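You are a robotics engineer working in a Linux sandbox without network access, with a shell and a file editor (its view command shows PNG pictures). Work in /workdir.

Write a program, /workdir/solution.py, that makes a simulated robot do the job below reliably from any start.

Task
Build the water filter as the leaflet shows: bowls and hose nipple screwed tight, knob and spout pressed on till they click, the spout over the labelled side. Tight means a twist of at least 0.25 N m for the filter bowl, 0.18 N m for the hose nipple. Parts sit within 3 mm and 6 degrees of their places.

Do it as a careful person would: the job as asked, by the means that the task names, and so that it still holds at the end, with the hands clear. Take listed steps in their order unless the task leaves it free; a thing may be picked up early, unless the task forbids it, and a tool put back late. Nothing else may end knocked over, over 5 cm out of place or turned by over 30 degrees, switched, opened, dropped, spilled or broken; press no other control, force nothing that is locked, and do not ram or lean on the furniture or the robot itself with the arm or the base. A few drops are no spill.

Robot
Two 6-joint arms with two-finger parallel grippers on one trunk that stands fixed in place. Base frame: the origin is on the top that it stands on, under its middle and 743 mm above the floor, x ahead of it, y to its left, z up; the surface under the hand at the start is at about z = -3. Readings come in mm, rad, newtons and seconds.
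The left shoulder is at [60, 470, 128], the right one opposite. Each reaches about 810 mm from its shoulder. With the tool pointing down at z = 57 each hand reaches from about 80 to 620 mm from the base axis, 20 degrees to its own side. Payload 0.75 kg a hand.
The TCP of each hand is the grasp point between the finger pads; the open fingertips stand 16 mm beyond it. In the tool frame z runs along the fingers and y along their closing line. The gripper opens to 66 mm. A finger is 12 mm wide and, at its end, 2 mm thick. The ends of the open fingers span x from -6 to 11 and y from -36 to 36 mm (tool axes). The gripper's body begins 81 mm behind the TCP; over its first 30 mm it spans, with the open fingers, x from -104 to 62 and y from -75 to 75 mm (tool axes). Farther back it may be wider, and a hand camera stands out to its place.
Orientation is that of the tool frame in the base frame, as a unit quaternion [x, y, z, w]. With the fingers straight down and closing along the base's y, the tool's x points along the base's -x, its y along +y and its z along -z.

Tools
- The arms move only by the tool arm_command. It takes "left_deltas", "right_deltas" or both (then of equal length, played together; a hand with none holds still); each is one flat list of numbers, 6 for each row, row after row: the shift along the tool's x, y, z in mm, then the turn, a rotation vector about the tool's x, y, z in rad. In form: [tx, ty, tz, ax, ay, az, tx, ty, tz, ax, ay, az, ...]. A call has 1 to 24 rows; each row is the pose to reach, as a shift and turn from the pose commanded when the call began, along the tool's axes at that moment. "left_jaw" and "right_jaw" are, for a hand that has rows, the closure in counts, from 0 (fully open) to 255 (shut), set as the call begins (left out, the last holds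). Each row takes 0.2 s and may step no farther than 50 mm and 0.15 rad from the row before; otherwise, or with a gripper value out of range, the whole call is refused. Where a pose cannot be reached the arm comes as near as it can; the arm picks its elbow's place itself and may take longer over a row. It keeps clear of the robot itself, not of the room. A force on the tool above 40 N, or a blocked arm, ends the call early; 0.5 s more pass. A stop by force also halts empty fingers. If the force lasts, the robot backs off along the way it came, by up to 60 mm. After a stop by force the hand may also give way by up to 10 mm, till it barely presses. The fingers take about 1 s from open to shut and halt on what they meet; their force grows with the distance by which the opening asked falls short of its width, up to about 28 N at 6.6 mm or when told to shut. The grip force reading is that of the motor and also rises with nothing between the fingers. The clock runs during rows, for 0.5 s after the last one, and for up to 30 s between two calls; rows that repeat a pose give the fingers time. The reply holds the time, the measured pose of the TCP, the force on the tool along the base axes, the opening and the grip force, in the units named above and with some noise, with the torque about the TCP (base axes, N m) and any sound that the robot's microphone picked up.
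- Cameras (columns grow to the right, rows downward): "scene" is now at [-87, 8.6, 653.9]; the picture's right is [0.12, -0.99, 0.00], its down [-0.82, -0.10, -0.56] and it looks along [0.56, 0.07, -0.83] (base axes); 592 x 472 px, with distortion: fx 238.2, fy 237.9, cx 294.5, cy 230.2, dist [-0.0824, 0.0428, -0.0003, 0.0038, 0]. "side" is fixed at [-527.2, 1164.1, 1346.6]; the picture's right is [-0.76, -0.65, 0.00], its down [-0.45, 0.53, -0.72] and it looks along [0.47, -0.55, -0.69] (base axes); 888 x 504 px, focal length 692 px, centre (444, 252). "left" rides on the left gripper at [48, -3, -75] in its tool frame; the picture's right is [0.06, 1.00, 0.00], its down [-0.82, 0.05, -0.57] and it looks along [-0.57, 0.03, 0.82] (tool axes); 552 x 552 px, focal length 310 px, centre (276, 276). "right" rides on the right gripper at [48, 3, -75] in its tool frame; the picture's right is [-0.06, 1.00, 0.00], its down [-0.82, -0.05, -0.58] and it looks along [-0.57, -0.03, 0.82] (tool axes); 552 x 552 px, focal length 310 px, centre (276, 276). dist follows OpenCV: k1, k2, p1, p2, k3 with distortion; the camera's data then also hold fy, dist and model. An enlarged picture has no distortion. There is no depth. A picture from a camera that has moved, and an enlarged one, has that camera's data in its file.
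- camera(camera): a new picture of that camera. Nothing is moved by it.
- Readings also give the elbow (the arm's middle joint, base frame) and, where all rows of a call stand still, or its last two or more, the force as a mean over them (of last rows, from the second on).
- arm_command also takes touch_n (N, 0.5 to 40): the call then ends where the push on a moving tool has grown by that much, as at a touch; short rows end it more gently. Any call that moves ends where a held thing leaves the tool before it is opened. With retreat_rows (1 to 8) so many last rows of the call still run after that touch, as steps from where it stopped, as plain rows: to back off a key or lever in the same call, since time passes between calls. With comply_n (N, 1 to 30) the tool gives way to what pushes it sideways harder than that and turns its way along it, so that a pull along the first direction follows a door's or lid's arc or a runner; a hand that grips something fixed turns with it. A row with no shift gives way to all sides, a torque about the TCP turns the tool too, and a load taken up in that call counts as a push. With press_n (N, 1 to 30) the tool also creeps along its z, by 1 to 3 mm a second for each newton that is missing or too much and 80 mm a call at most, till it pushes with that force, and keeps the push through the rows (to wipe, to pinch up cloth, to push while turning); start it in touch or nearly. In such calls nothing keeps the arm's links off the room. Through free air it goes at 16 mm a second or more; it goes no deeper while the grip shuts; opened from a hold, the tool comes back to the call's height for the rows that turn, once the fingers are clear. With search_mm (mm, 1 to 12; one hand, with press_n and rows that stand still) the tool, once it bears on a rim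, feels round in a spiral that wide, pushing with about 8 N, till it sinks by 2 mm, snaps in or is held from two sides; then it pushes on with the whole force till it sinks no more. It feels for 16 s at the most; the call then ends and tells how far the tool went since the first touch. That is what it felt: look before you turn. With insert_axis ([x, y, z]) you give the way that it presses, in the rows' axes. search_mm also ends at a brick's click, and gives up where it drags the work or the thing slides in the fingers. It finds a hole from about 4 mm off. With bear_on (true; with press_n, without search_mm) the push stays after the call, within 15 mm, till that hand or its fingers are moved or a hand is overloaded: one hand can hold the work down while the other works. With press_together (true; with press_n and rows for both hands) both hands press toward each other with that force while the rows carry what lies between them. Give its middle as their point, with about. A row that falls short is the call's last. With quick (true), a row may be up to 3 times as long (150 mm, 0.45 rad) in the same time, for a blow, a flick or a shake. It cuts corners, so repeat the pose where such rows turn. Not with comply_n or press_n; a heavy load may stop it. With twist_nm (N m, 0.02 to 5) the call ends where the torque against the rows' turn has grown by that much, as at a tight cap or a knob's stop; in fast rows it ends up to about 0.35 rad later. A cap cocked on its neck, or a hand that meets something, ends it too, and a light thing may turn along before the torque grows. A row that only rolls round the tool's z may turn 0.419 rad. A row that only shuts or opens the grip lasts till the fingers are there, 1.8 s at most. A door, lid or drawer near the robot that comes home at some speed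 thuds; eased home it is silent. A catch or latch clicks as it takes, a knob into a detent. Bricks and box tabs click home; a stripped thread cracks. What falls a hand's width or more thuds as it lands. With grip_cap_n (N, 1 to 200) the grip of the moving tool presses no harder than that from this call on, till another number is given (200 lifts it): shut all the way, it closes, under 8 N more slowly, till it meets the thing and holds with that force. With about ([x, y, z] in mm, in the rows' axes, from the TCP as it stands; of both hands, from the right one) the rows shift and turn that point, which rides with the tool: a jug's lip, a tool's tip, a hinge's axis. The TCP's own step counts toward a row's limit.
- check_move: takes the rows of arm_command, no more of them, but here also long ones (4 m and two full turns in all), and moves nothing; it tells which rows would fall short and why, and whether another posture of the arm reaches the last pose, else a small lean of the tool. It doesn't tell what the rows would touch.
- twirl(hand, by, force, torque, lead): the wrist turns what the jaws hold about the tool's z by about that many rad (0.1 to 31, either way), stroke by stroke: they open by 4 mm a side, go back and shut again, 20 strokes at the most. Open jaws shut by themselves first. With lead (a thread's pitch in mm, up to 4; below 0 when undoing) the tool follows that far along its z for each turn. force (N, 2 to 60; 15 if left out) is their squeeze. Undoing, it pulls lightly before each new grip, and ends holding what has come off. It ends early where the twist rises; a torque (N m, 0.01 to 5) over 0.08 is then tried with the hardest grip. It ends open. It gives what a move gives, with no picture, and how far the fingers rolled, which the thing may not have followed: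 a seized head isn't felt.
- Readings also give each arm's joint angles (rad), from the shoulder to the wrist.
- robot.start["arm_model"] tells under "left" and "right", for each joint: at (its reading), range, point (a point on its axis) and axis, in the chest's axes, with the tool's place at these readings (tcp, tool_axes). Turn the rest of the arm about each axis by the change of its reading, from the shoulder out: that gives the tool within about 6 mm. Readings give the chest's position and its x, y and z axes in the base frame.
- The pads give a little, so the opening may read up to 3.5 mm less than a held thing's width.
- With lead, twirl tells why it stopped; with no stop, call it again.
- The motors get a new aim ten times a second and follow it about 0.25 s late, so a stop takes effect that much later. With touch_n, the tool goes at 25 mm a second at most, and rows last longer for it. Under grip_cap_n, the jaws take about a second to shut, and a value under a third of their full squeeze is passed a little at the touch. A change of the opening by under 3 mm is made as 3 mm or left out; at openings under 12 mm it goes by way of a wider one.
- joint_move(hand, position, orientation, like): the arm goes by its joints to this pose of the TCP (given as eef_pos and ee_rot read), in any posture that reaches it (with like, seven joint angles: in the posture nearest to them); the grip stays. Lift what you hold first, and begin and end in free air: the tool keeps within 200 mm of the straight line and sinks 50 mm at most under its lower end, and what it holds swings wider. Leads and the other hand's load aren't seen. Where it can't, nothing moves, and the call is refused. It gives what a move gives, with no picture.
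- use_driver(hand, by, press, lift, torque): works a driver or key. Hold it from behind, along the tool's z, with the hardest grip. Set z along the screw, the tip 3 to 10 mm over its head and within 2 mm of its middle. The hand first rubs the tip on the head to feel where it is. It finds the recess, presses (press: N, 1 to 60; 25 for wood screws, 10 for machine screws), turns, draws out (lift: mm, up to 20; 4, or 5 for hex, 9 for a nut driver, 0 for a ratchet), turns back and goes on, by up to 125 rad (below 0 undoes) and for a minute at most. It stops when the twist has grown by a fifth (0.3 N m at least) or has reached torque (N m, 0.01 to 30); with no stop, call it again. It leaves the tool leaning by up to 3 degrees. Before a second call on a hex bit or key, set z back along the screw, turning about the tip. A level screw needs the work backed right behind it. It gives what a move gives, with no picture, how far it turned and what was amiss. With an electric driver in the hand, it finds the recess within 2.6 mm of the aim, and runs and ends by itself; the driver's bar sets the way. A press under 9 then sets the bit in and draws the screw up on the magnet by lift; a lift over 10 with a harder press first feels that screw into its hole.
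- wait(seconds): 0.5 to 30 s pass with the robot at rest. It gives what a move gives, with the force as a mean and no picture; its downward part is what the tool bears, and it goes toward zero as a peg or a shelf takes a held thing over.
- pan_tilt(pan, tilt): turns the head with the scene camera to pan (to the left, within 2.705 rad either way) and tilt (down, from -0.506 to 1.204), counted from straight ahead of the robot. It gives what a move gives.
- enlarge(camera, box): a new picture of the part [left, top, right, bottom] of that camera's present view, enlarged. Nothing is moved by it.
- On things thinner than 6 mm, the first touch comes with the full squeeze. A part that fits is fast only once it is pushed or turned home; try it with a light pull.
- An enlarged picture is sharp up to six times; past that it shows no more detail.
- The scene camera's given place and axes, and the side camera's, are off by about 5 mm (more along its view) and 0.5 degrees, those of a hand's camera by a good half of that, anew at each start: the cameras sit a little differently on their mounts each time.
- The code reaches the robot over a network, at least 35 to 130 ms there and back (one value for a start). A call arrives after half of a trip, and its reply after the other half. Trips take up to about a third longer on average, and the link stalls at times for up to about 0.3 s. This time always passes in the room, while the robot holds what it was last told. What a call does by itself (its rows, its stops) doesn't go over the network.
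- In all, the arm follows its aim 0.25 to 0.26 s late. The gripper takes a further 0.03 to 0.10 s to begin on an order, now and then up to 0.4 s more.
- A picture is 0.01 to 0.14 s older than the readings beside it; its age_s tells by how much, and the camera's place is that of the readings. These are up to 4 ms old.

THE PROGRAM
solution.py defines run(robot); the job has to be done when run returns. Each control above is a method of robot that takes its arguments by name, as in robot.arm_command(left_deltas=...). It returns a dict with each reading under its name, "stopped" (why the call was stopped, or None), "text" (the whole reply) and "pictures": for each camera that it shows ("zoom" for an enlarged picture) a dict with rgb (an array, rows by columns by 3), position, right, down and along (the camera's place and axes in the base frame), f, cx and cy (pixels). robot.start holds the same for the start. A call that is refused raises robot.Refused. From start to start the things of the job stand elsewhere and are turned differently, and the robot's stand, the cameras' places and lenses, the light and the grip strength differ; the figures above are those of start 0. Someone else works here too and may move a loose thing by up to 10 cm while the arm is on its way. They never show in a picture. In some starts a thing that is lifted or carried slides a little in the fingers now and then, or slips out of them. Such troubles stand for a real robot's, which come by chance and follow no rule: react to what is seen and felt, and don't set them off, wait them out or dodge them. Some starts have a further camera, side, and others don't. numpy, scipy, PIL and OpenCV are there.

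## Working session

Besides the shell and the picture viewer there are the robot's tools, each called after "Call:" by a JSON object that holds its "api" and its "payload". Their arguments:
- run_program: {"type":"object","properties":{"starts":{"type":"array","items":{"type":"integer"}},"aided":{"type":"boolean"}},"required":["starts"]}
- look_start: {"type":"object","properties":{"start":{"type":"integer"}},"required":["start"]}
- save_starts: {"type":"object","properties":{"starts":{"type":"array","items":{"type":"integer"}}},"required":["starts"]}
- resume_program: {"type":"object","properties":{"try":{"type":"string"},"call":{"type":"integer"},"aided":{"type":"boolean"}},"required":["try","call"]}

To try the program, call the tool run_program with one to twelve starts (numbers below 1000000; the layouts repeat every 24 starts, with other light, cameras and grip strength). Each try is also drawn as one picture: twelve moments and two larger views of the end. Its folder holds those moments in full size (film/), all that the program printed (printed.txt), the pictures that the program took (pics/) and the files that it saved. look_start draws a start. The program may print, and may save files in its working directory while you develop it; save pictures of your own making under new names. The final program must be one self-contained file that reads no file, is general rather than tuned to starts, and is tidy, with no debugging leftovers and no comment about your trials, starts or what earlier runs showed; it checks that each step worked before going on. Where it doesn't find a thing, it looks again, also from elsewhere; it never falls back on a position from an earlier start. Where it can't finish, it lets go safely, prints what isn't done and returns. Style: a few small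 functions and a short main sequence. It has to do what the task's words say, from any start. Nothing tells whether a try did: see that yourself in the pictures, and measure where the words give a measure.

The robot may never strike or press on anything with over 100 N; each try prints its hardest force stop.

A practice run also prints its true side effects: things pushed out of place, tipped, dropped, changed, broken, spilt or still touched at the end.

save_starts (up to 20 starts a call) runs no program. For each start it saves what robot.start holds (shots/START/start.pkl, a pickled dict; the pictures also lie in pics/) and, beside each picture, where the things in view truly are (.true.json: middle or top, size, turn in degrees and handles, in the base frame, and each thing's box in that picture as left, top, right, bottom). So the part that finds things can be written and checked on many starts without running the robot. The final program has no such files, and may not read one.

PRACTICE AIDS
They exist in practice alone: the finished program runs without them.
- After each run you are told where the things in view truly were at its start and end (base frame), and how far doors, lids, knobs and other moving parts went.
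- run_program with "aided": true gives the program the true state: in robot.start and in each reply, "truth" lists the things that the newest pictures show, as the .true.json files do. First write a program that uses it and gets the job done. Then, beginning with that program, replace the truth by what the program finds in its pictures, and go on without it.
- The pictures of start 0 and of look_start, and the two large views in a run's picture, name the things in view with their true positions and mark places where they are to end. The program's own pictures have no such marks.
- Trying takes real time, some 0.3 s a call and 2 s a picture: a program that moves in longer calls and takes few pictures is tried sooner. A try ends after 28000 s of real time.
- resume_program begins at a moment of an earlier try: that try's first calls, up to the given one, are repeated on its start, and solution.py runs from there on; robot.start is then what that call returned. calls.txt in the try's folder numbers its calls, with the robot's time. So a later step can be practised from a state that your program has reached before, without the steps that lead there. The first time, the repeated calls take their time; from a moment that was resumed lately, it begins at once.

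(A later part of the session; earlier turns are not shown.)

```bash
cd /workdir && cat src/c_parts.py src/d_move.py
```

```text
# ------------------------------------------------------------------ the filter, at scale 1
# Head axes: the origin is in the floor of the middle socket, y points to the inlet, the labels lie toward -x.

HEAD_HEIGHT, PLATE_HEIGHT = 39.3, 38.6  # over the table
SOCKETS = [(0, 101), (0, 0), (0, -101)]
INLET, OUTLET, STEM = (-0.3, 184.1), (-37.3, -188.2), (26.5, -188.3)
SOCKET_RING = [(34, 0), (39, 0), (39, 13.75), (36, 13.75), (34, 11.5)]
SPIGOT = [(0, 0), (7.5, 0), (7.5, 13.6), (4.1, 19.8), (0, 19.8)]
SPOUT_COLLAR = [(12.6, 16), (12.6, 40), (10.6, 40.8), (4.9, 43.7)]
STAND_BOSS = [(0, -6), (19.2, -6), (19.2, 16)]
SPOUT_LINE = ([(0, 0, z) for z in np.linspace(48, 138, 25)]
              + [(32 - 32 * np.cos(a), 0, 141 + 32 * np.sin(a)) for a in np.linspace(0, np.pi, 26)]
              + [(64, 0, z) for z in np.linspace(137, 127, 4)])

SPOUT_LEAN = shift(-0.5) @ spin(Y, 0.03)  # in its stand
RACK_HEIGHT, STAND_HEIGHT = 16.8, 20.0

PIECES = {
    'socket': [Lathe(SOCKET_RING), Lathe(SPIGOT)],
    'head': [Lathe(profile, (*place, 0)) for place in SOCKETS for profile in (SOCKET_RING, SPIGOT)]
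    + [Lathe([(7.3, 0), (11.1, 0), (11.1, 19.9), (8.8, 19.9), (7.3, 18.4)], (*INLET, 0), False),
       Block(rectangle(-68.84, 57.65, -228.4, 217.3, -2.27))]
    + [Block(rectangle(-64.08, -52.75, y - 31.14, y + 31.14, 0)) for _, y in SOCKETS[1:]],
    'sieve': [Lathe([(0, 14.7), (10.25, 14.7), (10.25, 17.9), (4.4, 17.9), (4.4, 28.4), (0, 28.4)])],
    'nipple': [Lathe([(0, 0), (16, 0), (16, 22.4), (13.8, 26.8), (5.6, 26.8), (5.6, 39.8), (4.9, 47), (0, 47)])],
    'seal': [Lathe([30.33, 0] + 2.15 * circle(12)[:, :2] + [0, 2.15])],
    'cartridge': [Lathe([(8.45, 0), (22.2, 0), (22.2, 106.2), (9.65, 106.2), (8.45, 104.6)])],
    'plug': [Lathe([(0, 0), (6.6, 0), (7.6, 2), (7.6, 10.5), (15.9, 10.5), (15.9, 13.7), (6.7, 13.7), (6.7, 26.4),
                    (0, 26.4)])],
    'bowl': [Lathe([(28, 0), (32.8, 0), (32.8, 18.6), (28, 18.6)]),
             Lathe([(0, 128.5), (21, 128.5), (19.1, 148.3), (0, 148.3)])],
    'knob': [Lathe([(0, 0), (16.2, 0), (16.2, 20.2), (14.5, 22.7), (0, 22.7)])],
    'spout': [Lathe([(0, 0), (5, 0), (6, 1.5), (6, 16), *SPOUT_COLLAR, (0, 43.7)]), Tube(SPOUT_LINE, 4.9)],
    'arc': [Tube(SPOUT_LINE[25:], 4.9)],
    'boss': [Lathe([*STAND_BOSS, (0, 16)])],
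    'post': [Lathe([*STAND_BOSS, *SPOUT_COLLAR, (4.9, 100), (0, 100)])],
    'stand': [Lathe([*STAND_BOSS, *SPOUT_COLLAR, (0, 43.7)]), Block(rectangle(-37.5, 37.5, -37.5, 37.5, -6), spacing=3),
              Tube(apply(SPOUT_LEAN, np.array(SPOUT_LINE)), 4.9)],
}

FALLEN = {  # how a part that has fallen over lies
    'sieve': [shift(z=6.3) @ spin(Y, 76 * DEG), shift(z=17.7) @ spin(Y, 119 * DEG)],
    'nipple': [shift(z=15.7) @ spin(Y, 90 * DEG)],
    'seal': [],
    'cartridge': [shift(z=22.2) @ spin(Y, 90 * DEG)],
    'plug': [shift(z=4.9) @ spin(Y, 48 * DEG), shift(z=20.9) @ spin(Y, 126 * DEG)],
    'bowl': [shift(z=33) @ spin(Y, 90 * DEG)],
    'knob': [shift(z=15.7) @ spin(Y, 90 * DEG)],
    'spout': [shift(z=14.9) @ spin(X, side * 93.3 * DEG) for side in (1, -1)],
}


@dataclass
class Kind:
    """A sort of part. Its own heights count from its foot; the last four are its foot's, in head axes."""
    form: str
    colour: str
    count: int
    usual: float  # the score of a clear sighting
    radius: float
    height: float
    waist: float  # the width that the fingers take
    floor: float  # how far down the fingertips go
    force: float  # the most that it is pushed in with while it is held, in N
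    top: float  # where it is clear of all that stands in its place
    mouth: float  # where it begins to go in
    rest: float  # where it is let go
    seat: float  # where it ends


KINDS = {
    'sieve': Kind('sieve', 'green', 1, 0.53, 10.4, 28.4, 9.2, 20.8, 8, 19.9, 19.9, 5.1, 5.1),
    'nipple': Kind('nipple', 'grey', 1, 0.52, 15.8, 47.2, 31.6, 10, 0, 33.4, 23, 17, 11.1),
    'seal': Kind('seal', 'red', 3, 0.63, 32.5, 4.3, 4.3, -1.8, 0, 19.8, 17, 17, -0.45),
    'sediment cartridge': Kind('cartridge', 'white', 1, 0.82, 22.3, 106.2, 44.6, 88, 8, 19.8, 19.8, -0.7, -0.7),
    'carbon cartridge': Kind('cartridge', 'black', 1, 0.82, 22.3, 106.2, 44.6, 88, 8, 19.8, 19.8, -0.7, -0.7),
    'clay cartridge': Kind('cartridge', 'orange', 1, 0.78, 22.3, 106.2, 44.6, 88, 8, 19.8, 19.8, -0.7, -0.7),
    'plug': Kind('plug', 'blue', 3, 0.62, 15.9, 26.4, 13.3, 17.3, 28, 105.5, 105.5, 94.8, 94.8),
    'bowl': Kind('bowl', 'white', 3, 0.8, 33.5, 148.7, 41, 133, 0, 121.4, 13.75, 10.3, 3.3),
    'knob': Kind('knob', 'blue', 1, 0.87, 15.9, 22.7, 31.8, 9, 12, 21.6, 21.6, 10.2, 9.2),
    'spout': Kind('spout', '', 1, 0.5, 13, 178, 9.8, 45, 16, 18.5, 18.5, 4.5, 2.5),
}

# ------------------------------------------------------------------ the robot

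def camera_pose(picture):
    pose = shift(*picture['position'])
    pose[:3, :3] = Rotation.from_matrix(np.c_[picture['right'], picture['down'], picture['along']]).as_matrix()
    return pose


class Link:
    """The robot and its newest readings."""

    def __init__(self, robot):
        self.robot, self.readings, self.clicked = robot, robot.start, False

    def call(self, control, **arguments):
        try:
            reply = getattr(self.robot, control)(**arguments)
        except self.robot.Refused as refusal:
            raise Trouble(f'{control} was refused: {refusal}') from refusal
        if 'left_eef_pos' in reply:
            self.readings = reply
        self.clicked |= bool(re.search('^heard.*(snap|click)', reply['text'], re.MULTILINE))
        return reply


class Camera:
    """Takes enlarged pictures, which have no distortion, and evens out their colours."""

    def __init__(self, link, name, picture):
        self.link, self.name, self.lens, self.gain = link, name, View(picture, np.eye(4)), np.ones(3)

    def shoot(self, pose, point, radius):
        local = apply(inv(pose), point[None])[0]
        size = np.array(self.lens.clear.shape[::-1])
        half = size / 2 * np.clip(2 * radius * self.lens.density(local) / size[0], 1 / 6, 1)
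        middle = np.clip(self.lens.project(local), half, size - half)
        box = [int(edge) for edge in np.r_[middle - half, middle + half]]
        picture = self.link.call('enlarge', camera=self.name, box=box)['pictures']['zoom']
        return dict(picture, rgb=picture['rgb'] * self.gain)


class Arm:
    """One arm. Joint angles are as they are read; poses are the true ones, as far as `errors` tells."""
    PARKED = np.array([0, -0.47, 1.71, 0, 1.9, 0])
    LEAST_STEP = np.array([0.12, 0.12, 0.12, 0.03, 0.03, 0.2]) * DEG

    def __init__(self, link, name):
        self.link, self.name = link, name
        self.shoulder = shift(60, 470 if name == 'left' else -470, 128)
        picture = link.readings['pictures'][name]
        self.camera, self.bracket = Camera(link, name, picture), inv(self.reading) @ camera_pose(picture)
        self.errors = np.zeros(18)  # of the shoulder's pose, the joints' zeros and the camera's mount
        self.droop, self.friction = np.zeros(6), np.array([0.44, 0.55, 0.42, 0.1, 0.14, 0.3]) * DEG
        self.aim, self.aim_known, self.opening = self.reading, False, 66.0
        self.part = self.held = self.source = None  # what it holds, its pose in tool axes, and where it was

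    @property
    def reading(self):
        pose = shift(*self.link.readings[self.name + '_eef_pos'])
        pose[:3, :3] = Rotation.from_quat(self.link.readings[self.name + '_ee_rot']).as_matrix()
        return pose

    @property
    def q(self):
        return joint_angles(inv(self.shoulder) @ self.reading)

    @property
    def pose(self):
        return self.tool(self.q)

    @property
    def gap(self):
        return self.link.readings[self.name + '_opening']

    @property
    def force(self):
        return norm(self.link.readings[self.name + '_force'])

    @property
    def twist(self):
        return self.link.readings[self.name + '_ft_torque'][2]

    @property
    def parked(self):
        return abs(self.q - self.PARKED).max() < 0.1

    def links(self, q):
        base = self.shoulder @ to_pose(self.errors[:6])
        return [base @ frame for frame in frames(q + self.errors[6:12])]

    def tool(self, q):
        return self.links(q)[2]

    def mount(self):
        return self.bracket @ to_pose(self.errors[12:])

    def angles(self, tool):
        return joint_angles(inv(self.shoulder @ to_pose(self.errors[:6])) @ tool) - self.errors[6:12]

    def look(self, point, radius, masked=True, least=0.35):
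        """A view of what lies round a point, without what the fingers cover."""
        picture = self.camera.shoot(self.pose @ self.mount(), point, radius)
        tool = self.tool(joint_angles(inv(self.shoulder) @ camera_pose(picture) @ inv(self.bracket)))
        view = View(picture, tool @ self.mount(), least)
        if masked:
            self.mask(view)
        return view

    def mask(self, view):
        for finger in fingers(self.gap, 75).pieces:
            view.mask(apply(view.pose @ inv(self.mount()), finger.corners))

    def hulls(self):
        """Sets of points that enclose the arm, piece by piece."""
        elbow, wrist, tool = self.links(self.q)
        star = unit(np.array(list(itertools.product((-1, 0, 1), repeat=3))))
        joints = origin(np.array([self.shoulder, elbow, wrist, tool @ shift(z=-130)]))
        return ([np.vstack([a + 48 * star, b + 48 * star]) for a, b in zip(joints, joints[1:])]
                + [apply(tool, ball[:3] + (ball[3] + 3) * star) for ball in HAND_BALLS]
                + [apply(tool, finger.corners) for finger in fingers(self.gap, 75).pieces])

    def send(self, aims, **options):
        """Commands poses in as few calls as it takes; tells why it was stopped, if it was."""
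        rows = []
        for before, after in zip([self.aim, *aims], aims):
            step = to_vector(inv(before) @ after)
            count = 1 if abs(step[:5]).max() < 1e-6 else int(max(norm(step[:3]) / 49, norm(step[3:]) / 0.147)) + 1
            rows.extend(before @ to_pose(np.linspace(0, step, count + 1)[1:]))
        for batch in np.array_split(rows, (len(rows) + 23) // 24):
            deltas = {self.name + '_deltas': to_vector(inv(self.aim) @ batch).ravel().tolist(),
                      self.name + '_jaw': int(round(255 * (1 - self.opening / 66)))}
            stopped = self.link.call('arm_command', **deltas, **options)['stopped']
            if stopped:
                self.aim, self.aim_known = self.reading, False
                return stopped
            self.aim = batch[-1]
        return None

    def follow(self, path, free=True):
        """Runs through joint angles, aiming past sag and friction; in free air it learns both."""
        self.take_aim()
        at, aims = self.q, []
        for q in path:
            way = np.sign(q - at) * (abs(q - at) > 0.7 * self.LEAST_STEP)
            at = np.where(way, q, at)
            aims.append(self.shoulder @ frames(q - sag(q) - self.droop + self.friction * way)[2])
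        stopped = self.send(aims + aims[-1:])
        if stopped:
            raise Trouble(f'the {self.name} arm was stopped: {stopped}')
        if free:
            miss = np.clip(self.q - path[-1], -DEG, DEG) * abs(way)
            self.droop += 0.5 * miss
            self.friction = np.clip(self.friction - 0.15 * miss * way, 0, 1.2 * DEG)

    def travel(self, path, room):
        """Goes along a path of joint angles: gently at both ends, and slowly where there is little room."""
        tools = self.tool(path)
        steps = to_vector(inv(tools[:-1]) @ tools[1:])
        lasts = np.maximum(norm(steps[:, :3], axis=1) / 42, norm(steps[:, 3:], axis=1) / 0.135)
        way = np.r_[0, np.cumsum(lasts / np.clip(room[1:] / 50, 0.25, 1))]
        rows = np.arange(int(way[-1] + 3.5))
        pace = np.cumsum(np.minimum(1, np.minimum(0.35 + 0.35 * rows, 0.04 + 0.3 * rows[::-1] ** 1.5)))
        self.follow(np.transpose([np.interp(pace / pace[-1] * way[-1], way, angle) for angle in path.T]))

    def glide(self, goal, step=15, free=True):
        """Goes straight to a pose."""
        start = self.pose
        way = to_vector(inv(start) @ goal)
        count = int(max(norm(way[:3]) / step, norm(way[3:]) / 0.1) * 1.4) + 1
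        shares = np.sin(np.linspace(0, np.pi / 2, count + 1)[1:, None])
        self.follow(self.within_reach(start @ to_pose(shares * way)), free)

    def within_reach(self, tools):
        q = self.angles(tools)
        if (q < LOWEST - [0, 0, 0.15, 0.5, 0.15, 0.07]).any() or (q > HIGHEST + 0.06).any():
            raise Trouble(f'a pose is beyond the {self.name} arm')
        return q

    def nudge(self, goal, tip, free=True):
        """A small step to a pose. Big joints rest where theirs is too small, and the wrist makes up for them at the tip."""
        q = self.within_reach(goal)
        rest = (self.q - q) * (abs(self.q - q) < self.LEAST_STEP) * [1, 1, 1, 0, 0, 0]
        slope = jacobian(lambda angles: apply(self.tool(angles), tip[None])[0, :2], q)
        wrist = slope[:, 3:5]
        rest[3:5] = -np.linalg.solve(wrist.T @ wrist + 900 * np.eye(2), wrist.T @ slope @ rest)
        self.follow([q + rest], free)

    def miss(self, goal, tip):
        return (apply(self.pose, tip[None]) - apply(goal, tip[None]))[0]

    def settle(self, goal, tip, sideways, upward=1.2):
        """Nudges until the tip (in tool axes) is so close to where the goal has it."""
        for attempt in range(9):
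            miss = self.miss(goal, tip) / (1 + 0.08 * attempt)
            if norm(miss[:2]) < sideways and abs(miss[2]) < upward:
                return
            self.nudge(goal, tip)

    def push(self, q, force):
        """Bears straight down with about this force, from a posture in touch."""
        give = sag(q, force) - sag(q)
        way = np.sign(give) * (abs(give) > self.LEAST_STEP)
        return self.send([self.shoulder @ frames(q + give - sag(q) - self.droop + self.friction * way)[2]])

    def grip(self, opening, squeeze=200):
        self.opening = min(opening, 66)
        self.send([self.aim], grip_cap_n=squeeze)

    def roll(self, angle, pace=0.41, **options):
        count = int(abs(angle) / pace) + 1
        return self.send(list(self.aim @ spin(Z, np.linspace(0, angle, count + 1)[1:])), **options)

    def take_aim(self):
        """Makes the commanded pose known, as it is not at the start or after a stop."""
        if not self.aim_known:
            aim = self.shoulder @ frames(self.q - sag(self.q))[2]
            try:
                self.link.call('joint_move', hand=self.name, position=origin(aim).tolist(),
                               orientation=Rotation.from_matrix(aim[:3, :3]).as_quat().tolist(),
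                               like=list(self.link.readings[self.name + '_joint angles']))
            except Trouble:
                return
            self.aim, self.aim_known, self.droop = aim, True, np.zeros(6)

    def withdraw(self):
        """Draws the hand up and in, then swings it aside: safe before anything has been seen."""
        drawn_in = np.where([1, 0, 0, 0, 0, 1], self.q, self.PARKED)
        self.travel(np.r_[np.linspace(self.q, drawn_in, 40), np.linspace(drawn_in, self.PARKED, 40)], np.full(80, 50))


# ------------------------------------------------------------------ keeping clear

PINCH = np.array([3.5, 0, 13.0])  # where the pads meet a part, in tool axes
HAND_BALLS = np.array([(x, y, -86, 15) for x in (-18, 7) for y in np.linspace(-63, 63, 7)]
                      + [(x, 0, -85, 15) for x in (32, 49)] + [(x, 0, -111, 28) for x in (-45, -66, -87)]
                      + [(0, 0, z, 42) for z in (-125, -160, -200)], float)
NO_LOAD = np.zeros((0, 4))
BERTH, WIDE_BERTH = 22, 45


@dataclass
class Solid:
    """A prism about the z axis of its pose: a rectangle of half sizes `half`, grown by `radius`."""
    pose: np.ndarray
    radius: float
    bottom: float
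    top: float
    half: tuple = (0, 0)

    def distance(self, points):
        local = (points - origin(self.pose)) @ self.pose[:3, :3]
        x, y = abs(local[..., 0]) - self.half[0], abs(local[..., 1]) - self.half[1]
        side = np.hypot(np.maximum(x, 0), np.maximum(y, 0)) + np.minimum(np.maximum(x, y), 0) - self.radius
        over = np.maximum(local[..., 2] - self.top, self.bottom - local[..., 2])
        return np.hypot(np.maximum(side, 0), np.maximum(over, 0)) + np.minimum(np.maximum(side, over), 0)


def clearances(arm, q, opening, solids, load=NO_LOAD):
    """How far hand, forearm and load keep from each solid at each q; the very fingertips may touch."""
    tips = [np.c_[finger_section(opening, back) * [1, side, 1], np.full(4, min(back / 3 - 4, 3))]
            for back in (0, 6, 13, 22, 33, 45, 58, 72) for side in (1, -1)]
    balls = np.vstack([*tips, HAND_BALLS, load])
    elbow, _, tool = arm.links(q)
    points = np.concatenate([apply(tool, balls[:, :3]), apply(elbow, np.outer(np.arange(50, 300, 50), [0, 0, 1]))], -2)
    radii = np.r_[balls[:, 3], np.full(5, 40)]
    room = np.full(q.shape[:-1] + (len(solids),), 80.0)
    for k, solid in enumerate(solids):
        near = solid.distance(origin(tool) - 60 * tool[..., :3, 2]) < 290
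        if near.any():
            room[near, k] = (solid.distance(points[near]) - radii).min(-1)
    return room


def reachable(q):
    return ((q > LOWEST) & (q < HIGHEST)).all(-1)


def waypoints(arm, ends):
    """Postures to go by between two others: over and behind both, and high between them."""
    between = ends[0] + np.clip(RANDOM.uniform(-0.5, 1.5, (300, 1)), 0, 1) * (ends[1] - ends[0])
    aside = RANDOM.normal(size=(2, 300)) * RANDOM.uniform(0, 100, 300)
    high = arm.angles(shift(*aside, RANDOM.uniform(10, 280, 300)) @ arm.tool(between))
    back, up = np.mgrid[0:121:40, 0:161:40].reshape(2, -1)[:, 1:, None]
    exits = arm.angles(shift(z=up) @ arm.tool(ends) @ shift(z=-back)).reshape(-1, 6)
    stops = np.vstack([exits, high[abs(high - between)[:, 5] < 1.5], np.where([1, 0, 0, 0, 0, 1], ends, arm.PARKED)])
    return stops[reachable(stops)]


def route(arm, goal, solids, opening, load=NO_LOAD, up=None, berth=BERTH):
    """A clear way to the goal, as joint angles, and the room along it; `up` (tool axes) is kept from tipping."""
    ends = np.array([arm.q, goal])
    end_room, end_tools = clearances(arm, ends, opening, solids, load) - 2, arm.tool(ends)

    def length(a, b):
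        return norm((b - a) * [450, 450, 350, 220, 220, 120], axis=-1)

    def leg(a, b, step):
        return np.linspace(a, b, int(length(a, b) / step) + 3)

    def clear(q):
        tools = arm.tool(q)
        needed = np.min(end_room + berth / 110 * norm(origin(tools[:, None] - end_tools), axis=2, keepdims=True), 1)
        fine = (clearances(arm, q, opening, solids, load) >= np.minimum(needed, berth)).all(1)
        if up is not None:
            fine &= np.arccos(0.999 * tools[:, 2, :3] @ up) < np.arccos(0.999 * end_tools[:, 2, :3] @ up).max() + 0.35
        return fine

    stops = waypoints(arm, ends)
    stops = np.vstack([ends, stops[clear(stops)]])
    lengths, checked = length(stops[:, None], stops) + 60, set()
    for _ in range(400):
        onward = dijkstra(lengths, indices=1, return_predecessors=True)[1]
        if onward[0] < 0:
            break
        way = [0]
        while way[-1] != 1:
            a, b = way[-1], onward[way[-1]]
            if (a, b) not in checked and not clear(leg(stops[a], stops[b], 14)).all():
                lengths[a, b] = lengths[b, a] = np.inf
                break
            checked.add((a, b))
            way.append(b)
        else:
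            path = np.vstack([leg(a, b, 6) for a, b in zip(stops[way], stops[way[1:]])])
            return path, clearances(arm, path, opening, solids, load).min(1)
    if berth > 8:
        return route(arm, goal, solids, opening, load, up, berth / 2)
    raise Trouble(f'the {arm.name} arm finds no clear way')


def strain(arm, tools, opening, solids):
    """What each row of tool poses costs the arm as a straight move: infinite if it can't be done."""
    q = arm.angles(tools)
    fine = reachable(q).all(1) & (np.ptp(q[..., 5], axis=1) < 1)
    costs = np.full(len(q), np.inf)
    if fine.any():
        q = q[fine]
        room = clearances(arm, q, opening, solids).min(1)
        awkward = (4 * np.maximum(0.9 - q[..., 2], 0) + 0.5 * abs(q[..., 3]) + 3 * np.maximum(0.8 - q[..., 4], 0)
                   + 0.12 * abs(q[..., 5]) + 3 * np.maximum(abs(q[..., 5]) - 2.6, 0))
        costs[fine] = np.where(room.min(1) > 1, awkward.max(1) + (np.maximum(14 - room, 0) ** 2).sum(1) / 25, np.inf)
    return costs
```

```bash
cd /workdir && cat src/e_world.py
```

```text
# ------------------------------------------------------------------ what is where

TABLE_GRID = np.mgrid[40:580:3.0, -640:700:3.0, 0:1].reshape(3, -1).T
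HEADINGS = spin(Z, np.arange(36) * 10 * DEG)
SEEN = 0.17  # the least score of a thing that is looked at closely


@dataclass(eq=False)
class Part:
    name: str
    kind: Kind
    pose: np.ndarray = None  # where it was last seen
    lost: bool = True
    fitted: bool = False


class Job:
    """The robot, the head and the parts."""

    def __init__(self, robot):
        self.link = Link(robot)
        self.arms = [Arm(self.link, name) for name in ('left', 'right')]
        self.parts = [Part(name, kind) for name, kind in KINDS.items() for _ in range(kind.count)]
        self.scene = self.scene_pose = self.head = self.rack = self.stand = None
        self.scale, self.setbacks = 0.96, 0

    @property
    def table(self):
        return self.head[2, 3] - HEAD_HEIGHT * self.scale

    def shape(self, form, colour=''):
        return Shape(PIECES[form], colour, self.scale)

    def on_head(self, x, y, z=0.0):
        return self.head @ shift(*self.scale * np.array([x, y, z]))

    def middle(self, part):
        return origin(part.pose @ shift(z=part.kind.height * self.scale / 2))

    def nearest_arm(self, point):
        return min(self.arms, key=lambda arm: norm(origin(arm.shoulder) - point))

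    def overlook(self, point, radius, masked=True):
        """A view from the robot's head of what lies round a point, without what the arms cover."""
        view = View(self.scene.shoot(self.scene_pose, point, radius), self.scene_pose)
        for arm in self.arms if masked else ():
            for corners in arm.hulls():
                view.mask(corners)
        return view

    def balls(self, part):
        """Balls that fill a part, in its own axes."""
        kind = part.kind
        if kind.form == 'spout':
            balls = np.array([(*point, 7) for point in SPOUT_LINE[::3]] + [(0, 0, 7, 7), (0, 0, 28, 16)])
        else:
            size = min(kind.height, kind.radius) / 2
            balls = np.array([(*(kind.radius - size) * spoke[:2], z, size) for spoke in circle(8)
                              for z in np.linspace(size, kind.height - size, int(kind.height / 25) + 2)])
        return balls * self.scale

    def blockers(self, part):
        """What may hide some of a part."""
        near = [other for other in self.parts if other is not part and other.pose is not None
                and norm(origin(other.pose - part.pose)[:2]) < 130]
        things = [('head', self.head), ('boss', self.stand)] + [(other.kind.form, other.pose) for other in near]
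        return [(self.shape(form), pose) for form, pose in things if pose is not None]

    def plate(self):
        return Solid(self.on_head(-5.6, -5.5), 0, -60, 0, (63.5 * self.scale, 223 * self.scale))

    def over_head(self, pose):
        return self.plate().distance(origin(pose) * [1, 1, 0]) < 0

    def fixtures(self):
        """The head, the holders, the robot's own fixed parts, and the leaflet as a wall behind the parts."""
        s, table = self.scale, self.table
        farthest = max([470] + [part.pose[0, 3] for part in self.parts if part.pose is not None])
        solids = [Solid(shift(max(530, farthest + 40), 0, table) @ spin(Y, 0.2) @ shift(200), 0, -50, 350, (200, 900)),
                  Solid(np.eye(4), 55, -20, 70), Solid(spin(Y, -0.2), 40, 0, 700), self.plate()]
        posts = [(place, 39, 13.75) for place in SOCKETS] + [(place, 7.5, 20) for place in SOCKETS]
        posts += [(INLET, 11, 20), (OUTLET, 14, 18.5), (STEM, 11.5, 7), (STEM, 4, 21.6)]
        solids += [Solid(self.on_head(*place), radius * s, 0, top * s) for place, radius, top in posts]
        for arm in self.arms:
            solids += [Solid(arm.shoulder, 88, -130, 45), Solid(arm.shoulder, 104, -130, -114),
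                       Solid(arm.shoulder @ shift(-55), 0, -140, -126, (170, 112))]
        if self.rack is not None:
            solids += [Solid(self.rack @ shift(y=y * s), 0, -20, 0, (120 * s, 3)) for y in (-19, 19)]
            solids += [Solid(self.rack, 0, -20, -10 * s, (122 * s, 38 * s))]
        if self.stand is not None:
            solids += [Solid(self.stand, 0, -25, -6 * s, (38 * s, 38 * s)), Solid(self.stand, 20 * s, -25, 16 * s)]
        return solids

    def clutter(self, but=None):
        solids = self.fixtures()
        for part in self.parts:
            if part is but or part.pose is None:
                continue
            if part.kind.form == 'spout':
                s = self.scale
                solids += [Solid(part.pose, 13 * s, 0, 42 * s), Solid(part.pose, 7, 0, 150 * s),
                           Solid(part.pose @ shift(32 * s), 7, 123 * s, 178 * s, (32 * s, 0))]
            else:
                solids.append(Solid(part.pose, part.kind.radius * self.scale, 0, part.kind.height * self.scale))
        return solids

    def solids(self, but=None):
        return self.clutter(but) + [Solid(shift(z=self.table), 0, -200, 0, (2000, 2000))]

    def go(self, arm, q, berth=BERTH):
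        """Brings an arm, with the part that it holds, to joint angles; the other arm makes way first."""
        for other in self.arms:
            if other is not arm and q is not Arm.PARKED:
                self.park(other)
        load, up = NO_LOAD, None
        if arm.part is not None:
            balls = self.balls(arm.part)
            load, up = np.c_[apply(arm.held, balls[:, :3]), balls[:, 3]], arm.held[:3, 2]
        arm.travel(*route(arm, q, self.solids(arm.part), max(arm.gap, arm.opening), load, up, berth))

    def park(self, arm):
        if not arm.parked:
            self.go(arm, Arm.PARKED)


def sighting(views, shape, pose, spread, frame=None):
    """The score of a pose, in the view that shows it best, once it is fitted to the views; and that pose."""
    pose, share = refine(views, shape, pose, np.array(spread), frame)
    return share * max(match(view, shape, pose[None], 0.7)[0] for view in views), pose


def table_views(job):
    return [job.overlook(np.array([x, y, 40.0]), 235) for x in (190, 420) for y in (490, 180, -130, -440)]


def white_balance(job, views):
    """The gains that bring the head's plate to one light grey."""
    spots = np.array([origin(job.on_head(x, y)) for x in (-45, 45) for y in (-150, -50, 50, 150, 205)])
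    colours = np.vstack([view.read(view.rgb, view.project(spots[view.shows(spots)])) for view in views])
    return np.float32(210 / np.median(colours, 0))


def find_head(job):
    """Places the head by its three blue sockets, and takes a first scale from the table's usual height."""
    views, socket = table_views(job), job.shape('socket', 'blue')
    rings = apart([ring for view in views for ring in search(view, socket, shift(z=34), TABLE_GRID, 5)], 50)[:6]
    if len(rings) < 3:
        raise Trouble('the filter head is not in sight')
    a, b, c = min(itertools.permutations([origin(pose) for _, pose in rings], 3),
                  key=lambda row: norm(row[0] + row[2] - 2 * row[1]) + abs(norm(row[0] - row[2]) - 194) / 2)
    job.scale = norm(a - c) / 202
    near = [view for view in views if view.shows(b)]
    guesses = shift(*b) @ spin(Z, np.arctan2(a[1] - c[1], a[0] - c[0]) + np.array([-0.5, 0.5]) * np.pi)
    pose, share = max((refine(near, job.shape('head'), guess, np.array([5, 5, 8, 0.01, 0.01, 0.03]), reaches=(5, 3, 2, 1))
                       for guess in guesses), key=lambda fit: fit[1])
    if share < 0.5:
        raise Trouble('the filter head is not in sight')
    eye = origin(job.scene_pose)
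    stretch = (eye[2] + 4) / (eye[2] - pose[2, 3] + HEAD_HEIGHT * job.scale)
    job.scale *= stretch
    job.head = shift(*eye + stretch * (origin(pose) - eye)) @ spin(Z, np.arctan2(pose[1, 0], pose[0, 0]))
    job.scene.gain = white_balance(job, near)


def track_head(job):
    """The head stands loose: finds how it has slid, and takes what stands on it along."""
    view, shape = job.overlook(origin(job.head), 250), job.shape('head')
    view.blockers = [(job.shape(part.kind.form), part.pose) for part in job.parts if part.pose is not None]
    spread = np.array([4, 4, 0, 0, 0, 0.02])
    score, head = sighting([view], shape, job.head, spread)
    for width in (1, 3, 8):
        if score < 0.5:
            guess = hunt([view], job.shape('head', 'blue'), job.head, width * spread, job.head, 2 + 2 * width)
            score, head = best([(score, head), sighting([view], shape, guess, spread)])
    slide = head @ inv(job.head) if score > SEEN else np.eye(4)
    for part in job.parts:
        if part.pose is not None and job.over_head(part.pose) and all(part is not arm.part for arm in job.arms):
            part.pose = slide @ part.pose
    job.head = slide @ job.head
    return slide


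def in_stand(job, views):
    """Scores and poses of what looks like the spout in its stand."""
    post, stand = job.shape('post'), job.shape('stand')
    rest = shift(z=job.table + STAND_HEIGHT * job.scale)
    spread = np.array([2, 2, 0, 0.002, 0.002, 0.1])
    around = 60 * circle(12) + np.outer(np.arange(12) % 2, [0, 0, 170])
    for _, pose in apart([found for view in views for found in search(view, post, rest, TABLE_GRID, 3)])[:8]:
        _, view = best((view.shows(origin(pose) + around).sum(), view) for view in views)
        _, pose = best((match(view, stand, turned[None], 3)[0], turned) for turned in pose @ HEADINGS)
        yield sighting([view], stand, hunt([view], stand, pose, spread, pose, 3), spread)


def standing(job, views, kind):
    """Scores and poses of what looks like a part of this kind, upright on the table or in its holder."""
    if kind.form == 'spout':
        yield from in_stand(job, views)
        return
    shape = job.shape(kind.form, kind.colour)
    for view, height in itertools.product(views, (0, RACK_HEIGHT) if kind.form == 'seal' else (0,)):
        for _, pose in search(view, shape, shift(z=job.table + height * job.scale), TABLE_GRID, kind.count + 2):
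            score, pose = sighting([view], shape, pose, [3, 3, 0.05, 0.001, 0.001, 0])
            racked = job.rack is None or (abs(origin(inv(job.rack) @ pose)) < [125, 40, 10]).all()
            yield score * (1.2 if height and racked else 1), pose


def fallen(job, views, part):
    """Scores and poses of what looks like the part, fallen on open table or on the head."""
    kind, spread = part.kind, np.array([3, 3, 0.5, 0.01, 0.01, 0.08])
    shape, middle = job.shape(kind.form, kind.colour), shift(z=kind.height * job.scale / 2)
    grid = TABLE_GRID[::2] + [0, 0, job.table]
    grid[job.over_head(shift(*grid.T)), 2] += PLATE_HEIGHT * job.scale
    grid = grid[np.min([solid.distance(grid + [0, 0, 22]) for solid in job.clutter(part)], 0) > 0]
    rests = [np.eye(4)] + [heading @ shift(*-origin(rest @ middle)[:2], (job.scale - 1) * rest[2, 3]) @ rest
                           for rest in FALLEN[kind.form] for heading in HEADINGS]
    found = [(score, pose @ middle, view) for view, rest in itertools.product(views, rests)
             for score, pose in search(view, shape, rest, grid, 3, 3)]
    for _, centre, view in apart(found)[:10]:
        frame = shift(*origin(centre))
        yield sighting([view], shape, hunt([view], shape, centre @ inv(middle), spread, frame, 3), spread, frame)


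def candidates(job, views, parts, thorough):
    """Relative scores, poses and the name for what looks like some like parts."""
    kind, lost = parts[0].kind, [part for part in parts if part.lost]
    found = [(score, pose) for score, pose in standing(job, views, kind) if job.plate().distance(origin(pose)) > 5]
    if thorough and lost and sum(score > 0.75 * kind.usual for score, _ in apart(found)) < len(parts):
        found += fallen(job, views, lost[0])
    return [(score / kind.usual, pose, parts[0].name) for score, pose in found]


def take_stock(job, views, thorough=False):
    """Finds the loose parts in the views, if `thorough` also fallen ones; one that isn't seen keeps its place."""
    loose = [part for part in job.parts if part.lost
             or not job.over_head(part.pose) and any(view.shows(origin(part.pose)) for view in views)]
    seen = [candidate for _, like in itertools.groupby(loose, lambda part: part.name)
            for candidate in candidates(job, views, list(like), thorough)]
    for score, pose, name in apart(seen):
        like = [part for part in loose if part.name == name]
        if like and score > 0.52:
            part = min(like, key=lambda part: 40 if part.lost else norm(origin(part.pose - pose)))
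            loose.remove(part)
            part.pose, part.lost = pose, False
            if name == 'spout' and lean(pose) < 0.1:
                job.stand, part.pose = pose, pose @ SPOUT_LEAN
    racked = [origin(part.pose) for part in job.parts if part.name == 'seal' and not part.lost
              and not job.over_head(part.pose) and part.pose[2, 3] > job.table + 8]
    if len(racked) == 3:
        along = np.linalg.svd(racked - np.mean(racked, 0))[2][0]
        job.rack = shift(*np.mean(racked, 0)) @ spin(Z, np.arctan2(along[1], along[0]))


def lookouts(job, arm, points, near, far):
    """Many clear postures from which the hand's camera has one of the points in the free half of its picture."""
    yaw, tilt, roll, distance = RANDOM.uniform([-np.pi, 0, -np.pi, near], [np.pi, 0.7, np.pi, far], (1500, 4)).T
    q = arm.angles(shift(*RANDOM.choice(points, 1500).T) @ spin(Z, yaw) @ spin(Y, np.pi - tilt) @ spin(Z, roll)
                   @ shift(0.25 * distance - 48, 0, 75 - 0.97 * distance))
    q = q[reachable(q) & (q[:, 2] > 0.6) & (q[:, 4] > 0.6)]
    return q[clearances(arm, q, 66, job.solids()).min(1) > WIDE_BERTH]


def turn_to(job, point, near, far):
    """Brings a hand to where it sees a point from some clear side; gives its arm, if there is such a side."""
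    arm = job.nearest_arm(point)
    postures = lookouts(job, arm, point[None], near, far)[:8]
    if not len(postures):
        return None
    arm.opening = 66
    job.go(arm, min(postures, key=lambda q: norm(q - arm.q)), WIDE_BERTH)
    return arm


def seek_lost(job):
    """While a part is lost, looks over the table with the hands' cameras."""
    for x, y in itertools.product((450, 230), (-100, 100, 300, 500, -300, -500)):
        point = np.array([x, y, job.table + 60])
        arm = any(part.lost for part in job.parts) and turn_to(job, point, 250, 320)
        if arm:
            take_stock(job, [arm.look(point, 170, least=0.7)], thorough=job.setbacks > 0)


# ------------------------------------------------------------------ calibration

GAZES = [(0.12, 1.0), (-0.1, 1.05), (0.3, 0.9)]  # pan and tilt, one for each attempt
ERROR_SPREAD = np.r_[15, 15, 12, np.full(3, DEG), np.array([1, 1, 1, 2.5, 2.5, 2.5]) * DEG, 3, 3, 4, np.full(3, 0.4 * DEG)]


def telling_postures(arm, postures, count):
    """The postures that tell the most about the arm's errors, in a handy order."""
    def slope(q):
        def camera(errors):
            return (to_pose(errors[:6]) @ frames(q + errors[6:12])[2] @ arm.bracket @ to_pose(errors[12:]))
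        undo = inv(camera(np.zeros(18)))
        return jacobian(lambda x: to_vector(undo @ camera(x * ERROR_SPREAD)) / np.repeat([0.3, 0.001], 3), np.zeros(18))

    slopes = slope(postures)
    gains = np.swapaxes(slopes, 1, 2) @ slopes
    known, chosen = np.eye(18), []
    for _ in range(count):
        chosen.append(np.linalg.slogdet(known + gains)[1].argmax())
        known = known + gains[chosen[-1]]
    return sorted(postures[chosen], key=lambda q: q[5])


def measure_head(job, arm, doubt):
    """The edges of the head and of the fingers in one picture, for an arm whose errors are that much in doubt."""
    view = arm.look(origin(job.head), 1000, masked=False, least=0.7)
    q, tool = arm.angles(view.pose @ inv(arm.mount())), view.pose @ inv(arm.mount())
    found = {}
    for name, shape, pose, spread, slack in (('fingers', fingers(66, 28), tool, [3, 3, 3, 0.005, 0.005, 0.005], 3),
                                             ('head', job.shape('head', 'blue'), job.head, [14, 14, 14, 0.05, 0.05, 0.05], 12)):
        spread = np.array(spread)
        pose = hunt([view], shape, pose, spread * doubt, view.pose, slack * doubt)
        pose, share = refine([view], shape, pose, spread, view.pose, (3, 2, 1.2, 0.8))
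        if share > 0.5:
            found[name] = find_edges(view, shape, pose, 0.6)
        arm.mask(view)
    view.layers.clear()
    return [(arm, q, name, edges, job.scale) for name, edges in found.items()]


def adjust(job, records):
    """Solves for both arms' errors and for the scale, so that all recorded edges fit."""
    def adopt(x):
        job.arms[0].errors, job.arms[1].errors = x[:36].reshape(2, 18) * ERROR_SPREAD
        job.scale = records[0][4] + 0.015 * x[36]

    def misses(x):
        adopt(x)
        return np.concatenate([
            edges.misses(edges.view.pose @ inv(arm.mount())) / 0.8 if name == 'fingers' else
            edges.misses(edges.view.pose @ inv(arm.tool(q) @ arm.mount()) @ job.head
                         @ np.diag([job.scale / scale] * 3 + [1]))
            for arm, q, name, edges, scale in records])

    x = np.r_[job.arms[0].errors / ERROR_SPREAD, job.arms[1].errors / ERROR_SPREAD, (job.scale - records[0][4]) / 0.015]
    for outlier in (30, 3, 0.5):
        x = solve(misses, x, outlier, 2)
    return np.median(abs(misses(x)))


def calibrate(job):
    """Each hand looks at the head from several sides, which tells where its fingers and its camera truly are."""
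    records = []
    for arm in job.arms:
        spots = np.array([origin(job.on_head(0, y)) for y in range(-100, 101, 25)])
        views = []
        for q in telling_postures(arm, lookouts(job, arm, spots, 180, 320), 8):
            job.go(arm, q, WIDE_BERTH)
            found = measure_head(job, arm, 1 if len(views) < 3 else 0.4)
            views += [edges.view for _, _, name, edges, _ in found if name == 'head']
            records += found
            misfit = adjust(job, records) if records else np.inf
        if len(views) < 5 or misfit > 0.6:
            raise Trouble(f'the {arm.name} arm could not be calibrated on the head')
        arm.camera.gain = arm.camera.gain * white_balance(job, views[3:])
        job.park(arm)


def survey(job):
    """Corrects the scene camera's pose so that it sees the head where the arms have it, and finds the parts."""
    views = table_views(job)
    near = [view for view in views if view.shows(origin(job.head))]
    spread = np.array([10, 10, 15, 0.015, 0.015, 0.02])
    seen, _ = refine(near, job.shape('head'), job.head, spread, reaches=(5, 3, 2, 1, 1))
    job.scene_pose = job.head @ inv(seen) @ job.scene_pose
    for view in views:
        view.pose = job.scene_pose
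    take_stock(job, views)


def get_bearings(job):
    """Finds the head, calibrates on it and finds the parts."""
    for arm in job.arms:
        arm.withdraw()
    pan, tilt = GAZES[job.setbacks % len(GAZES)]
    job.link.call('pan_tilt', pan=pan, tilt=tilt)
    picture = job.link.call('camera', camera='scene')['pictures']['scene']
    job.scene, job.scene_pose = Camera(job.link, 'scene', picture), camera_pose(picture)
    find_head(job)
    survey(job)
    calibrate(job)
    survey(job)
    seek_lost(job)
```

```bash
cd /workdir && cat src/f_handle.py
```

```text
# ------------------------------------------------------------------ taking and placing

HOVER = 50
TURNS = spin(Z, np.arange(24) * 15 * DEG)
# How far a part may be from where it is thought to be: a shift and a turn, along and about x, y and z.
STANDING = np.array([4, 4, 0.08, 0.001, 0.001, 0])
PLACED = np.array([1, 1, 3, 0.03, 0.03, 0])
HELD = np.array([0.1, 0.1, 0.1, 0.001, 0.003, 0])
SLIPPED = np.array([2, 0.3, 3, 0.02, 0.08, 0])


def holds(job, part):
    """The poses, in tool axes, in which a part may be held, and what each costs; setbacks vary the choice."""
    kind = part.kind
    sides = [-30.33, 30.33] if kind.form == 'seal' else [0]
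    turns = np.r_[-135:-40:15, 45:140:15] * DEG if kind.form == 'spout' else [0]
    tilt, side, turn = np.array(list(itertools.product(np.arange(-0.6, 1.25, 0.15), sides, turns))).T
    height = kind.floor * job.scale + 4 * np.cos(tilt) + 5.1 * abs(np.sin(tilt))
    beyond = 2 * np.sign(tilt) * (kind.form == 'spout')
    held = inv(spin(Z, turn) @ shift(beyond, side * job.scale, height) @ spin(Y, np.pi - tilt) @ shift(*-PINCH))
    balls = job.balls(part)
    gaps = norm(apply(held, balls[:, :3])[:, :, None] - HAND_BALLS[:, :3], axis=3) - balls[:, 3:] - HAND_BALLS[:, 3]
    clear = gaps.min((1, 2)) > 7
    costs = 1.5 * abs(tilt - 0.1) + (3 * np.cos(turn) ** 2 if kind.form == 'spout' else 0)
    costs += 0.4 * job.setbacks * RANDOM.random(len(costs))
    return held[clear], costs[clear]


def jaw_room(job, part):
    """The opening with which the fingers come to a part and leave it."""
    return min(part.kind.waist * job.scale + {'seal': 11, 'spout': 26}.get(part.name, 18), 66)


def easiest(job, arm, part, pose, held, rise):
    """For each hold, the cost of the easiest way to take or leave the part at a pose, and how it is turned for that."""
    turns = TURNS[:1] if part.kind.form == 'spout' else TURNS
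    tools = pose @ turns @ inv(held)[:, None]
    stations = ([tools @ shift(z=-back) for back in (0, HOVER / 2, HOVER)] + [shift(z=up) @ tools for up in (rise / 2, rise)])
    costs = strain(arm, np.stack(stations, 2).reshape(-1, 5, 4, 4), jaw_room(job, part), job.solids(part))
    costs = costs.reshape(len(held), -1)
    return costs.min(1), turns[costs.argmin(1)]


def rise(job, part, pose):
    """How far the part has to go up from a pose to be free."""
    if job.over_head(pose):
        return max(job.head[2, 3] + part.kind.top * job.scale - pose[2, 3], 0) + 14
    return 35


def plan(job, part, source, goal):
    """The cheapest way for one hand to move the part from one pose to another: cost, arm, hold and first turn."""
    held, costs = holds(job, part)
    plans = []
    for arm in job.arms:
        taking, turns = easiest(job, arm, part, source, held, rise(job, part, source))
        total = costs + taking
        if np.isfinite(total).any():
            total += easiest(job, arm, part, goal, held, rise(job, part, goal))[0]
        plans.append((total.min(), arm, held[total.argmin()], turns[total.argmin()]))
    return min(plans, key=lambda entry: entry[0])


def free_spots(job, part, near):
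    """A few upright poses on open table, the roomiest near a point first."""
    grid = np.mgrid[90:480:15.0, -450:451:15.0, job.table + 5:job.table + 6].reshape(3, -1).T
    room = np.min([solid.distance(grid) for solid in job.clutter(part)], 0) - part.kind.radius
    merits = np.minimum(room, 55) - 0.15 * norm((grid - near)[:, :2] * [0.4, 1], axis=1)
    spots = apart([(merit, shift(*spot[:2], job.table)) for merit, spot in zip(merits[room > 20], grid[room > 20])], 60)
    return [pose for _, pose in spots[:6]]


def close_ups(job, arm, part):
    middle, size = job.middle(part), job.scale * (part.kind.radius + 0.4 * part.kind.height) + 16
    views = [arm.look(middle, size)]
    if part.name == 'spout' or job.over_head(part.pose):
        views.append(job.overlook(middle, 1.4 * size, masked=part.name != 'spout'))
    for view in views:
        view.blockers = job.blockers(part)
    return views


def best_fit(job, part, views, doubt, frame):
    """The score and pose of the part in the views, where its pose is known within `doubt` about `frame`."""
    shape = job.shape(part.kind.form, part.kind.colour)
    if part.name == 'spout' or lean(part.pose) > 0.5:
        doubt = doubt + [0, 0, 0.3, 0.005, 0.005, 0.02 if lean(part.pose) > 0.5 else 0.001] * doubt[:1]
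    guesses = [part.pose, hunt(views, shape, part.pose, doubt, frame, max(doubt[0], 2))]
    return best(sighting(views, shape, guess, doubt, frame) for guess in guesses)


def adopt_pose(job, part, pose, views):
    """Takes a fitted pose for the part's; over the head, the spout's heading goes by its arc alone."""
    part.pose = pose
    if part.name == 'spout' and job.over_head(pose):
        turns, arc = np.arange(-45, 45.1, 0.5) * DEG, job.shape('arc')
        scores = [match(views[-1], arc, turned[None], 0.7)[0] for turned in pose @ spin(Z, turns)]
        part.pose = pose @ spin(Z, turns[np.argmax(scores - np.minimum(0.25 * abs(turns), 0.08))])


def examine(job, arm, part, doubt):
    """Measures the pose of a part that isn't carried; tells whether it is there."""
    views = close_ups(job, arm, part)
    score, pose = best_fit(job, part, views, doubt, shift(*origin(part.pose)))
    part.lost = score < SEEN
    if not part.lost:
        adopt_pose(job, part, pose, views)
    return not part.lost


def check_place(job, arm, part, doubt):
    if not examine(job, arm, part, doubt):
        raise Trouble(f'the {part.name} is not where it was')


def in_grip(job, arm, part):
    waist = part.kind.waist * job.scale
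    return abs(arm.gap + 1 - waist) < 2.3 + 0.05 * waist


def check_grip(job, arm, part):
    if not in_grip(job, arm, part):
        raise Trouble(f'the {part.name} is not in the hand')


def swung_fit(job, part, views, pinch):
    """The score and pose of a part that may have swung or slid far between the fingers."""
    shape, found = job.shape(part.kind.form, part.kind.colour), []
    slides = shift(*np.mgrid[-15:16:1.5, 0:1, -27:28:1.5].reshape(3, -1))
    for swing in spin(Y, np.arange(-54, 55, 3) * DEG):
        poses = pinch @ swing @ slides @ inv(pinch) @ part.pose
        scores = sum(match(view, shape, poses, 1.5) for view in views)
        found.append((scores.max(), poses[scores.argmax()]))
    return best(sighting(views, shape, pose, SLIPPED, pinch) for _, pose in apart(found, 0)[:5])


def check_hold(job, arm):
    """Measures how the part sits in the hand; tells how far its foot has slipped."""
    part, before = arm.part, arm.held
    check_grip(job, arm, part)
    part.pose = arm.pose @ arm.held
    pinch = arm.pose @ shift(*PINCH) @ spin(Y, np.arctan2(arm.held[0, 2], arm.held[2, 2]))
    views = close_ups(job, arm, part)
    fits = [best_fit(job, part, views, doubt, pinch) for doubt in (HELD, SLIPPED)]
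    if best(fits)[0] < 0.45:
        fits.append(swung_fit(job, part, views, pinch))
    _, score, pose = best((weight * score, score, pose) for weight, (score, pose) in zip((1, 0.76, 0.6), fits))
    if score < SEEN:
        raise Trouble(f'the {part.name} has shifted in the hand')
    adopt_pose(job, part, pose, views)
    arm.held = inv(arm.pose) @ part.pose
    return norm(origin(arm.held - before))


def approach(job, arm, tool, opening):
    """Brings the empty hand to hover behind a pose."""
    arm.opening = opening
    job.go(arm, arm.within_reach(tool @ shift(z=-HOVER)))


def grasp(job, part, goal):
    """Takes hold of a part in the way that suits its goal; gives the arm."""
    cost, arm, held, turn = plan(job, part, part.pose, goal)
    if not np.isfinite(cost):
        raise Trouble(f'no hand gets to the {part.name}')
    hand, short = turn @ inv(held), shift(z=-min(part.kind.height - part.kind.floor + 8, 24))
    approach(job, arm, part.pose @ hand, max(jaw_room(job, part), 40))
    check_place(job, arm, part, STANDING)
    arm.opening = jaw_room(job, part)
    arm.glide(part.pose @ hand @ short, 10)
    check_place(job, arm, part, STANDING / 2)
    tool = part.pose @ hand
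    arm.settle(tool @ short, PINCH, 1.2, 2)
    arm.glide(tool, 8, free=False)
    if arm.miss(tool, PINCH) @ tool[:3, 2] < -7:
        raise Trouble(f'the fingers do not get round the {part.name}')
    arm.settle(tool, PINCH, 0.9, 0.9)
    arm.grip(0)
    check_grip(job, arm, part)
    check_place(job, arm, part, STANDING / 4)
    arm.part, arm.held, arm.source = part, inv(arm.pose) @ part.pose, part.pose
    return arm


def lift(job, arm):
    arm.glide(shift(z=rise(job, arm.part, arm.pose @ arm.held)) @ arm.pose, 10, free=False)


def carry(job, arm, goals):
    """Carries the held part to over the first goal that it can be put on; gives that, turned as suits the arm."""
    for goal in goals:
        height = rise(job, arm.part, goal)
        (cost,), (turn,) = easiest(job, arm, arm.part, goal, arm.held[None], height)
        if np.isfinite(cost):
            job.go(arm, arm.angles(shift(z=height) @ goal @ turn @ inv(arm.held)))
            return goal @ turn
    raise Trouble(f'the {arm.part.name} cannot be put down as it is held')


def line_up(job, arm, goal, height):
    """Holds the part so high over its goal; gives the goal as it now is."""
    if job.over_head(goal):
        goal = track_head(job) @ goal
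    tool = shift(z=height) @ goal @ inv(arm.held)
    arm.glide(tool, 12)
    arm.settle(tool, origin(arm.held), 0.7)
    return goal


def lower(arm, goal, height):
    """Lowers the held part onto a pose from so far above it, until it bears; tells how far above it stopped."""
    tip, seated = origin(arm.held), goal @ inv(arm.held)
    give = arm.pose[2, 3] - arm.tool(arm.q + sag(arm.q, 2.5) - sag(arm.q))[2, 3]
    for up in np.linspace(height, -0.5, int(height / 3) + 2)[1:]:
        arm.nudge(shift(z=up) @ seated, tip, free=False)
        if arm.miss(seated, tip)[2] > up + 1.2 + give:
            break
    return arm.miss(seated, tip)[2]


def insert(arm, goal, depth):
    """Lowers the held part from just above its mouth, pushing harder the deeper it gets; tells whether it is in."""
    short = lower(arm, goal, depth + 3)
    for force in np.arange(4, arm.part.kind.force + 1, 4):
        if 0.8 < short < depth - force / 8:
            arm.push(arm.angles(shift(z=-min(short, 3)) @ arm.pose), force)
            short = arm.miss(goal @ inv(arm.held), origin(arm.held))[2]
    return short < max(2, 0.55 * depth)


def put(job, arm, goal, depth):
    """Carries the held part over its goal and brings it down; it has little play on the last `depth` of the way."""
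    part, height = arm.part, rise(job, arm.part, goal)
    for _ in range(3):
        goal = carry(job, arm, [goal])
        if check_hold(job, arm) < 5:
            break
    for stop in (height - 6, depth + 12) if height > depth + 50 else ():
        goal = line_up(job, arm, goal, stop)
        check_hold(job, arm)
    for _ in range(6):
        goal = line_up(job, arm, goal, depth + 3)
        if insert(arm, goal, depth):
            part.pose = goal
            return
        arm.glide(shift(z=depth + 9) @ goal @ inv(arm.held), 6, free=False)
        check_hold(job, arm)
    raise Trouble(f'the {part.name} does not go in')


def back_off(arm):
    tool = arm.pose
    arm.glide(tool @ shift(z=-HOVER / 2), 10, free=False)
    arm.opening = max(arm.opening, 40)
    arm.glide(tool @ shift(z=-HOVER))


def let_go(job, arm):
    arm.follow([arm.q], free=False)
    arm.part.pose = arm.pose @ arm.held
    arm.grip(jaw_room(job, arm.part))
    arm.part = None
    back_off(arm)


def put_back(job, arm):
    """Frees a hand of its part: that stays where it has gone into the head, and else goes back where it was."""
    part, pose = arm.part, arm.pose @ arm.held
    arm.grip(0)
    if arm.gap < 0.7:
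        arm.part, part.pose, part.lost = None, None, True
        return
    if not job.over_head(pose) or pose[2, 3] > job.on_head(0, 0, part.kind.mouth)[2, 3]:
        if job.over_head(pose):
            lift(job, arm)
        spot = carry(job, arm, [*arm.source @ TURNS[::3], *free_spots(job, part, origin(pose))])
        lower(arm, line_up(job, arm, spot, 25), 25)
    let_go(job, arm)


def clear_hands(job):
    """Empties both hands and parks them."""
    for arm in job.arms:
        if arm.part is not None:
            put_back(job, arm)
        if not arm.parked:
            arm.grip(max(arm.opening, arm.gap + 10))
            job.park(arm)
```

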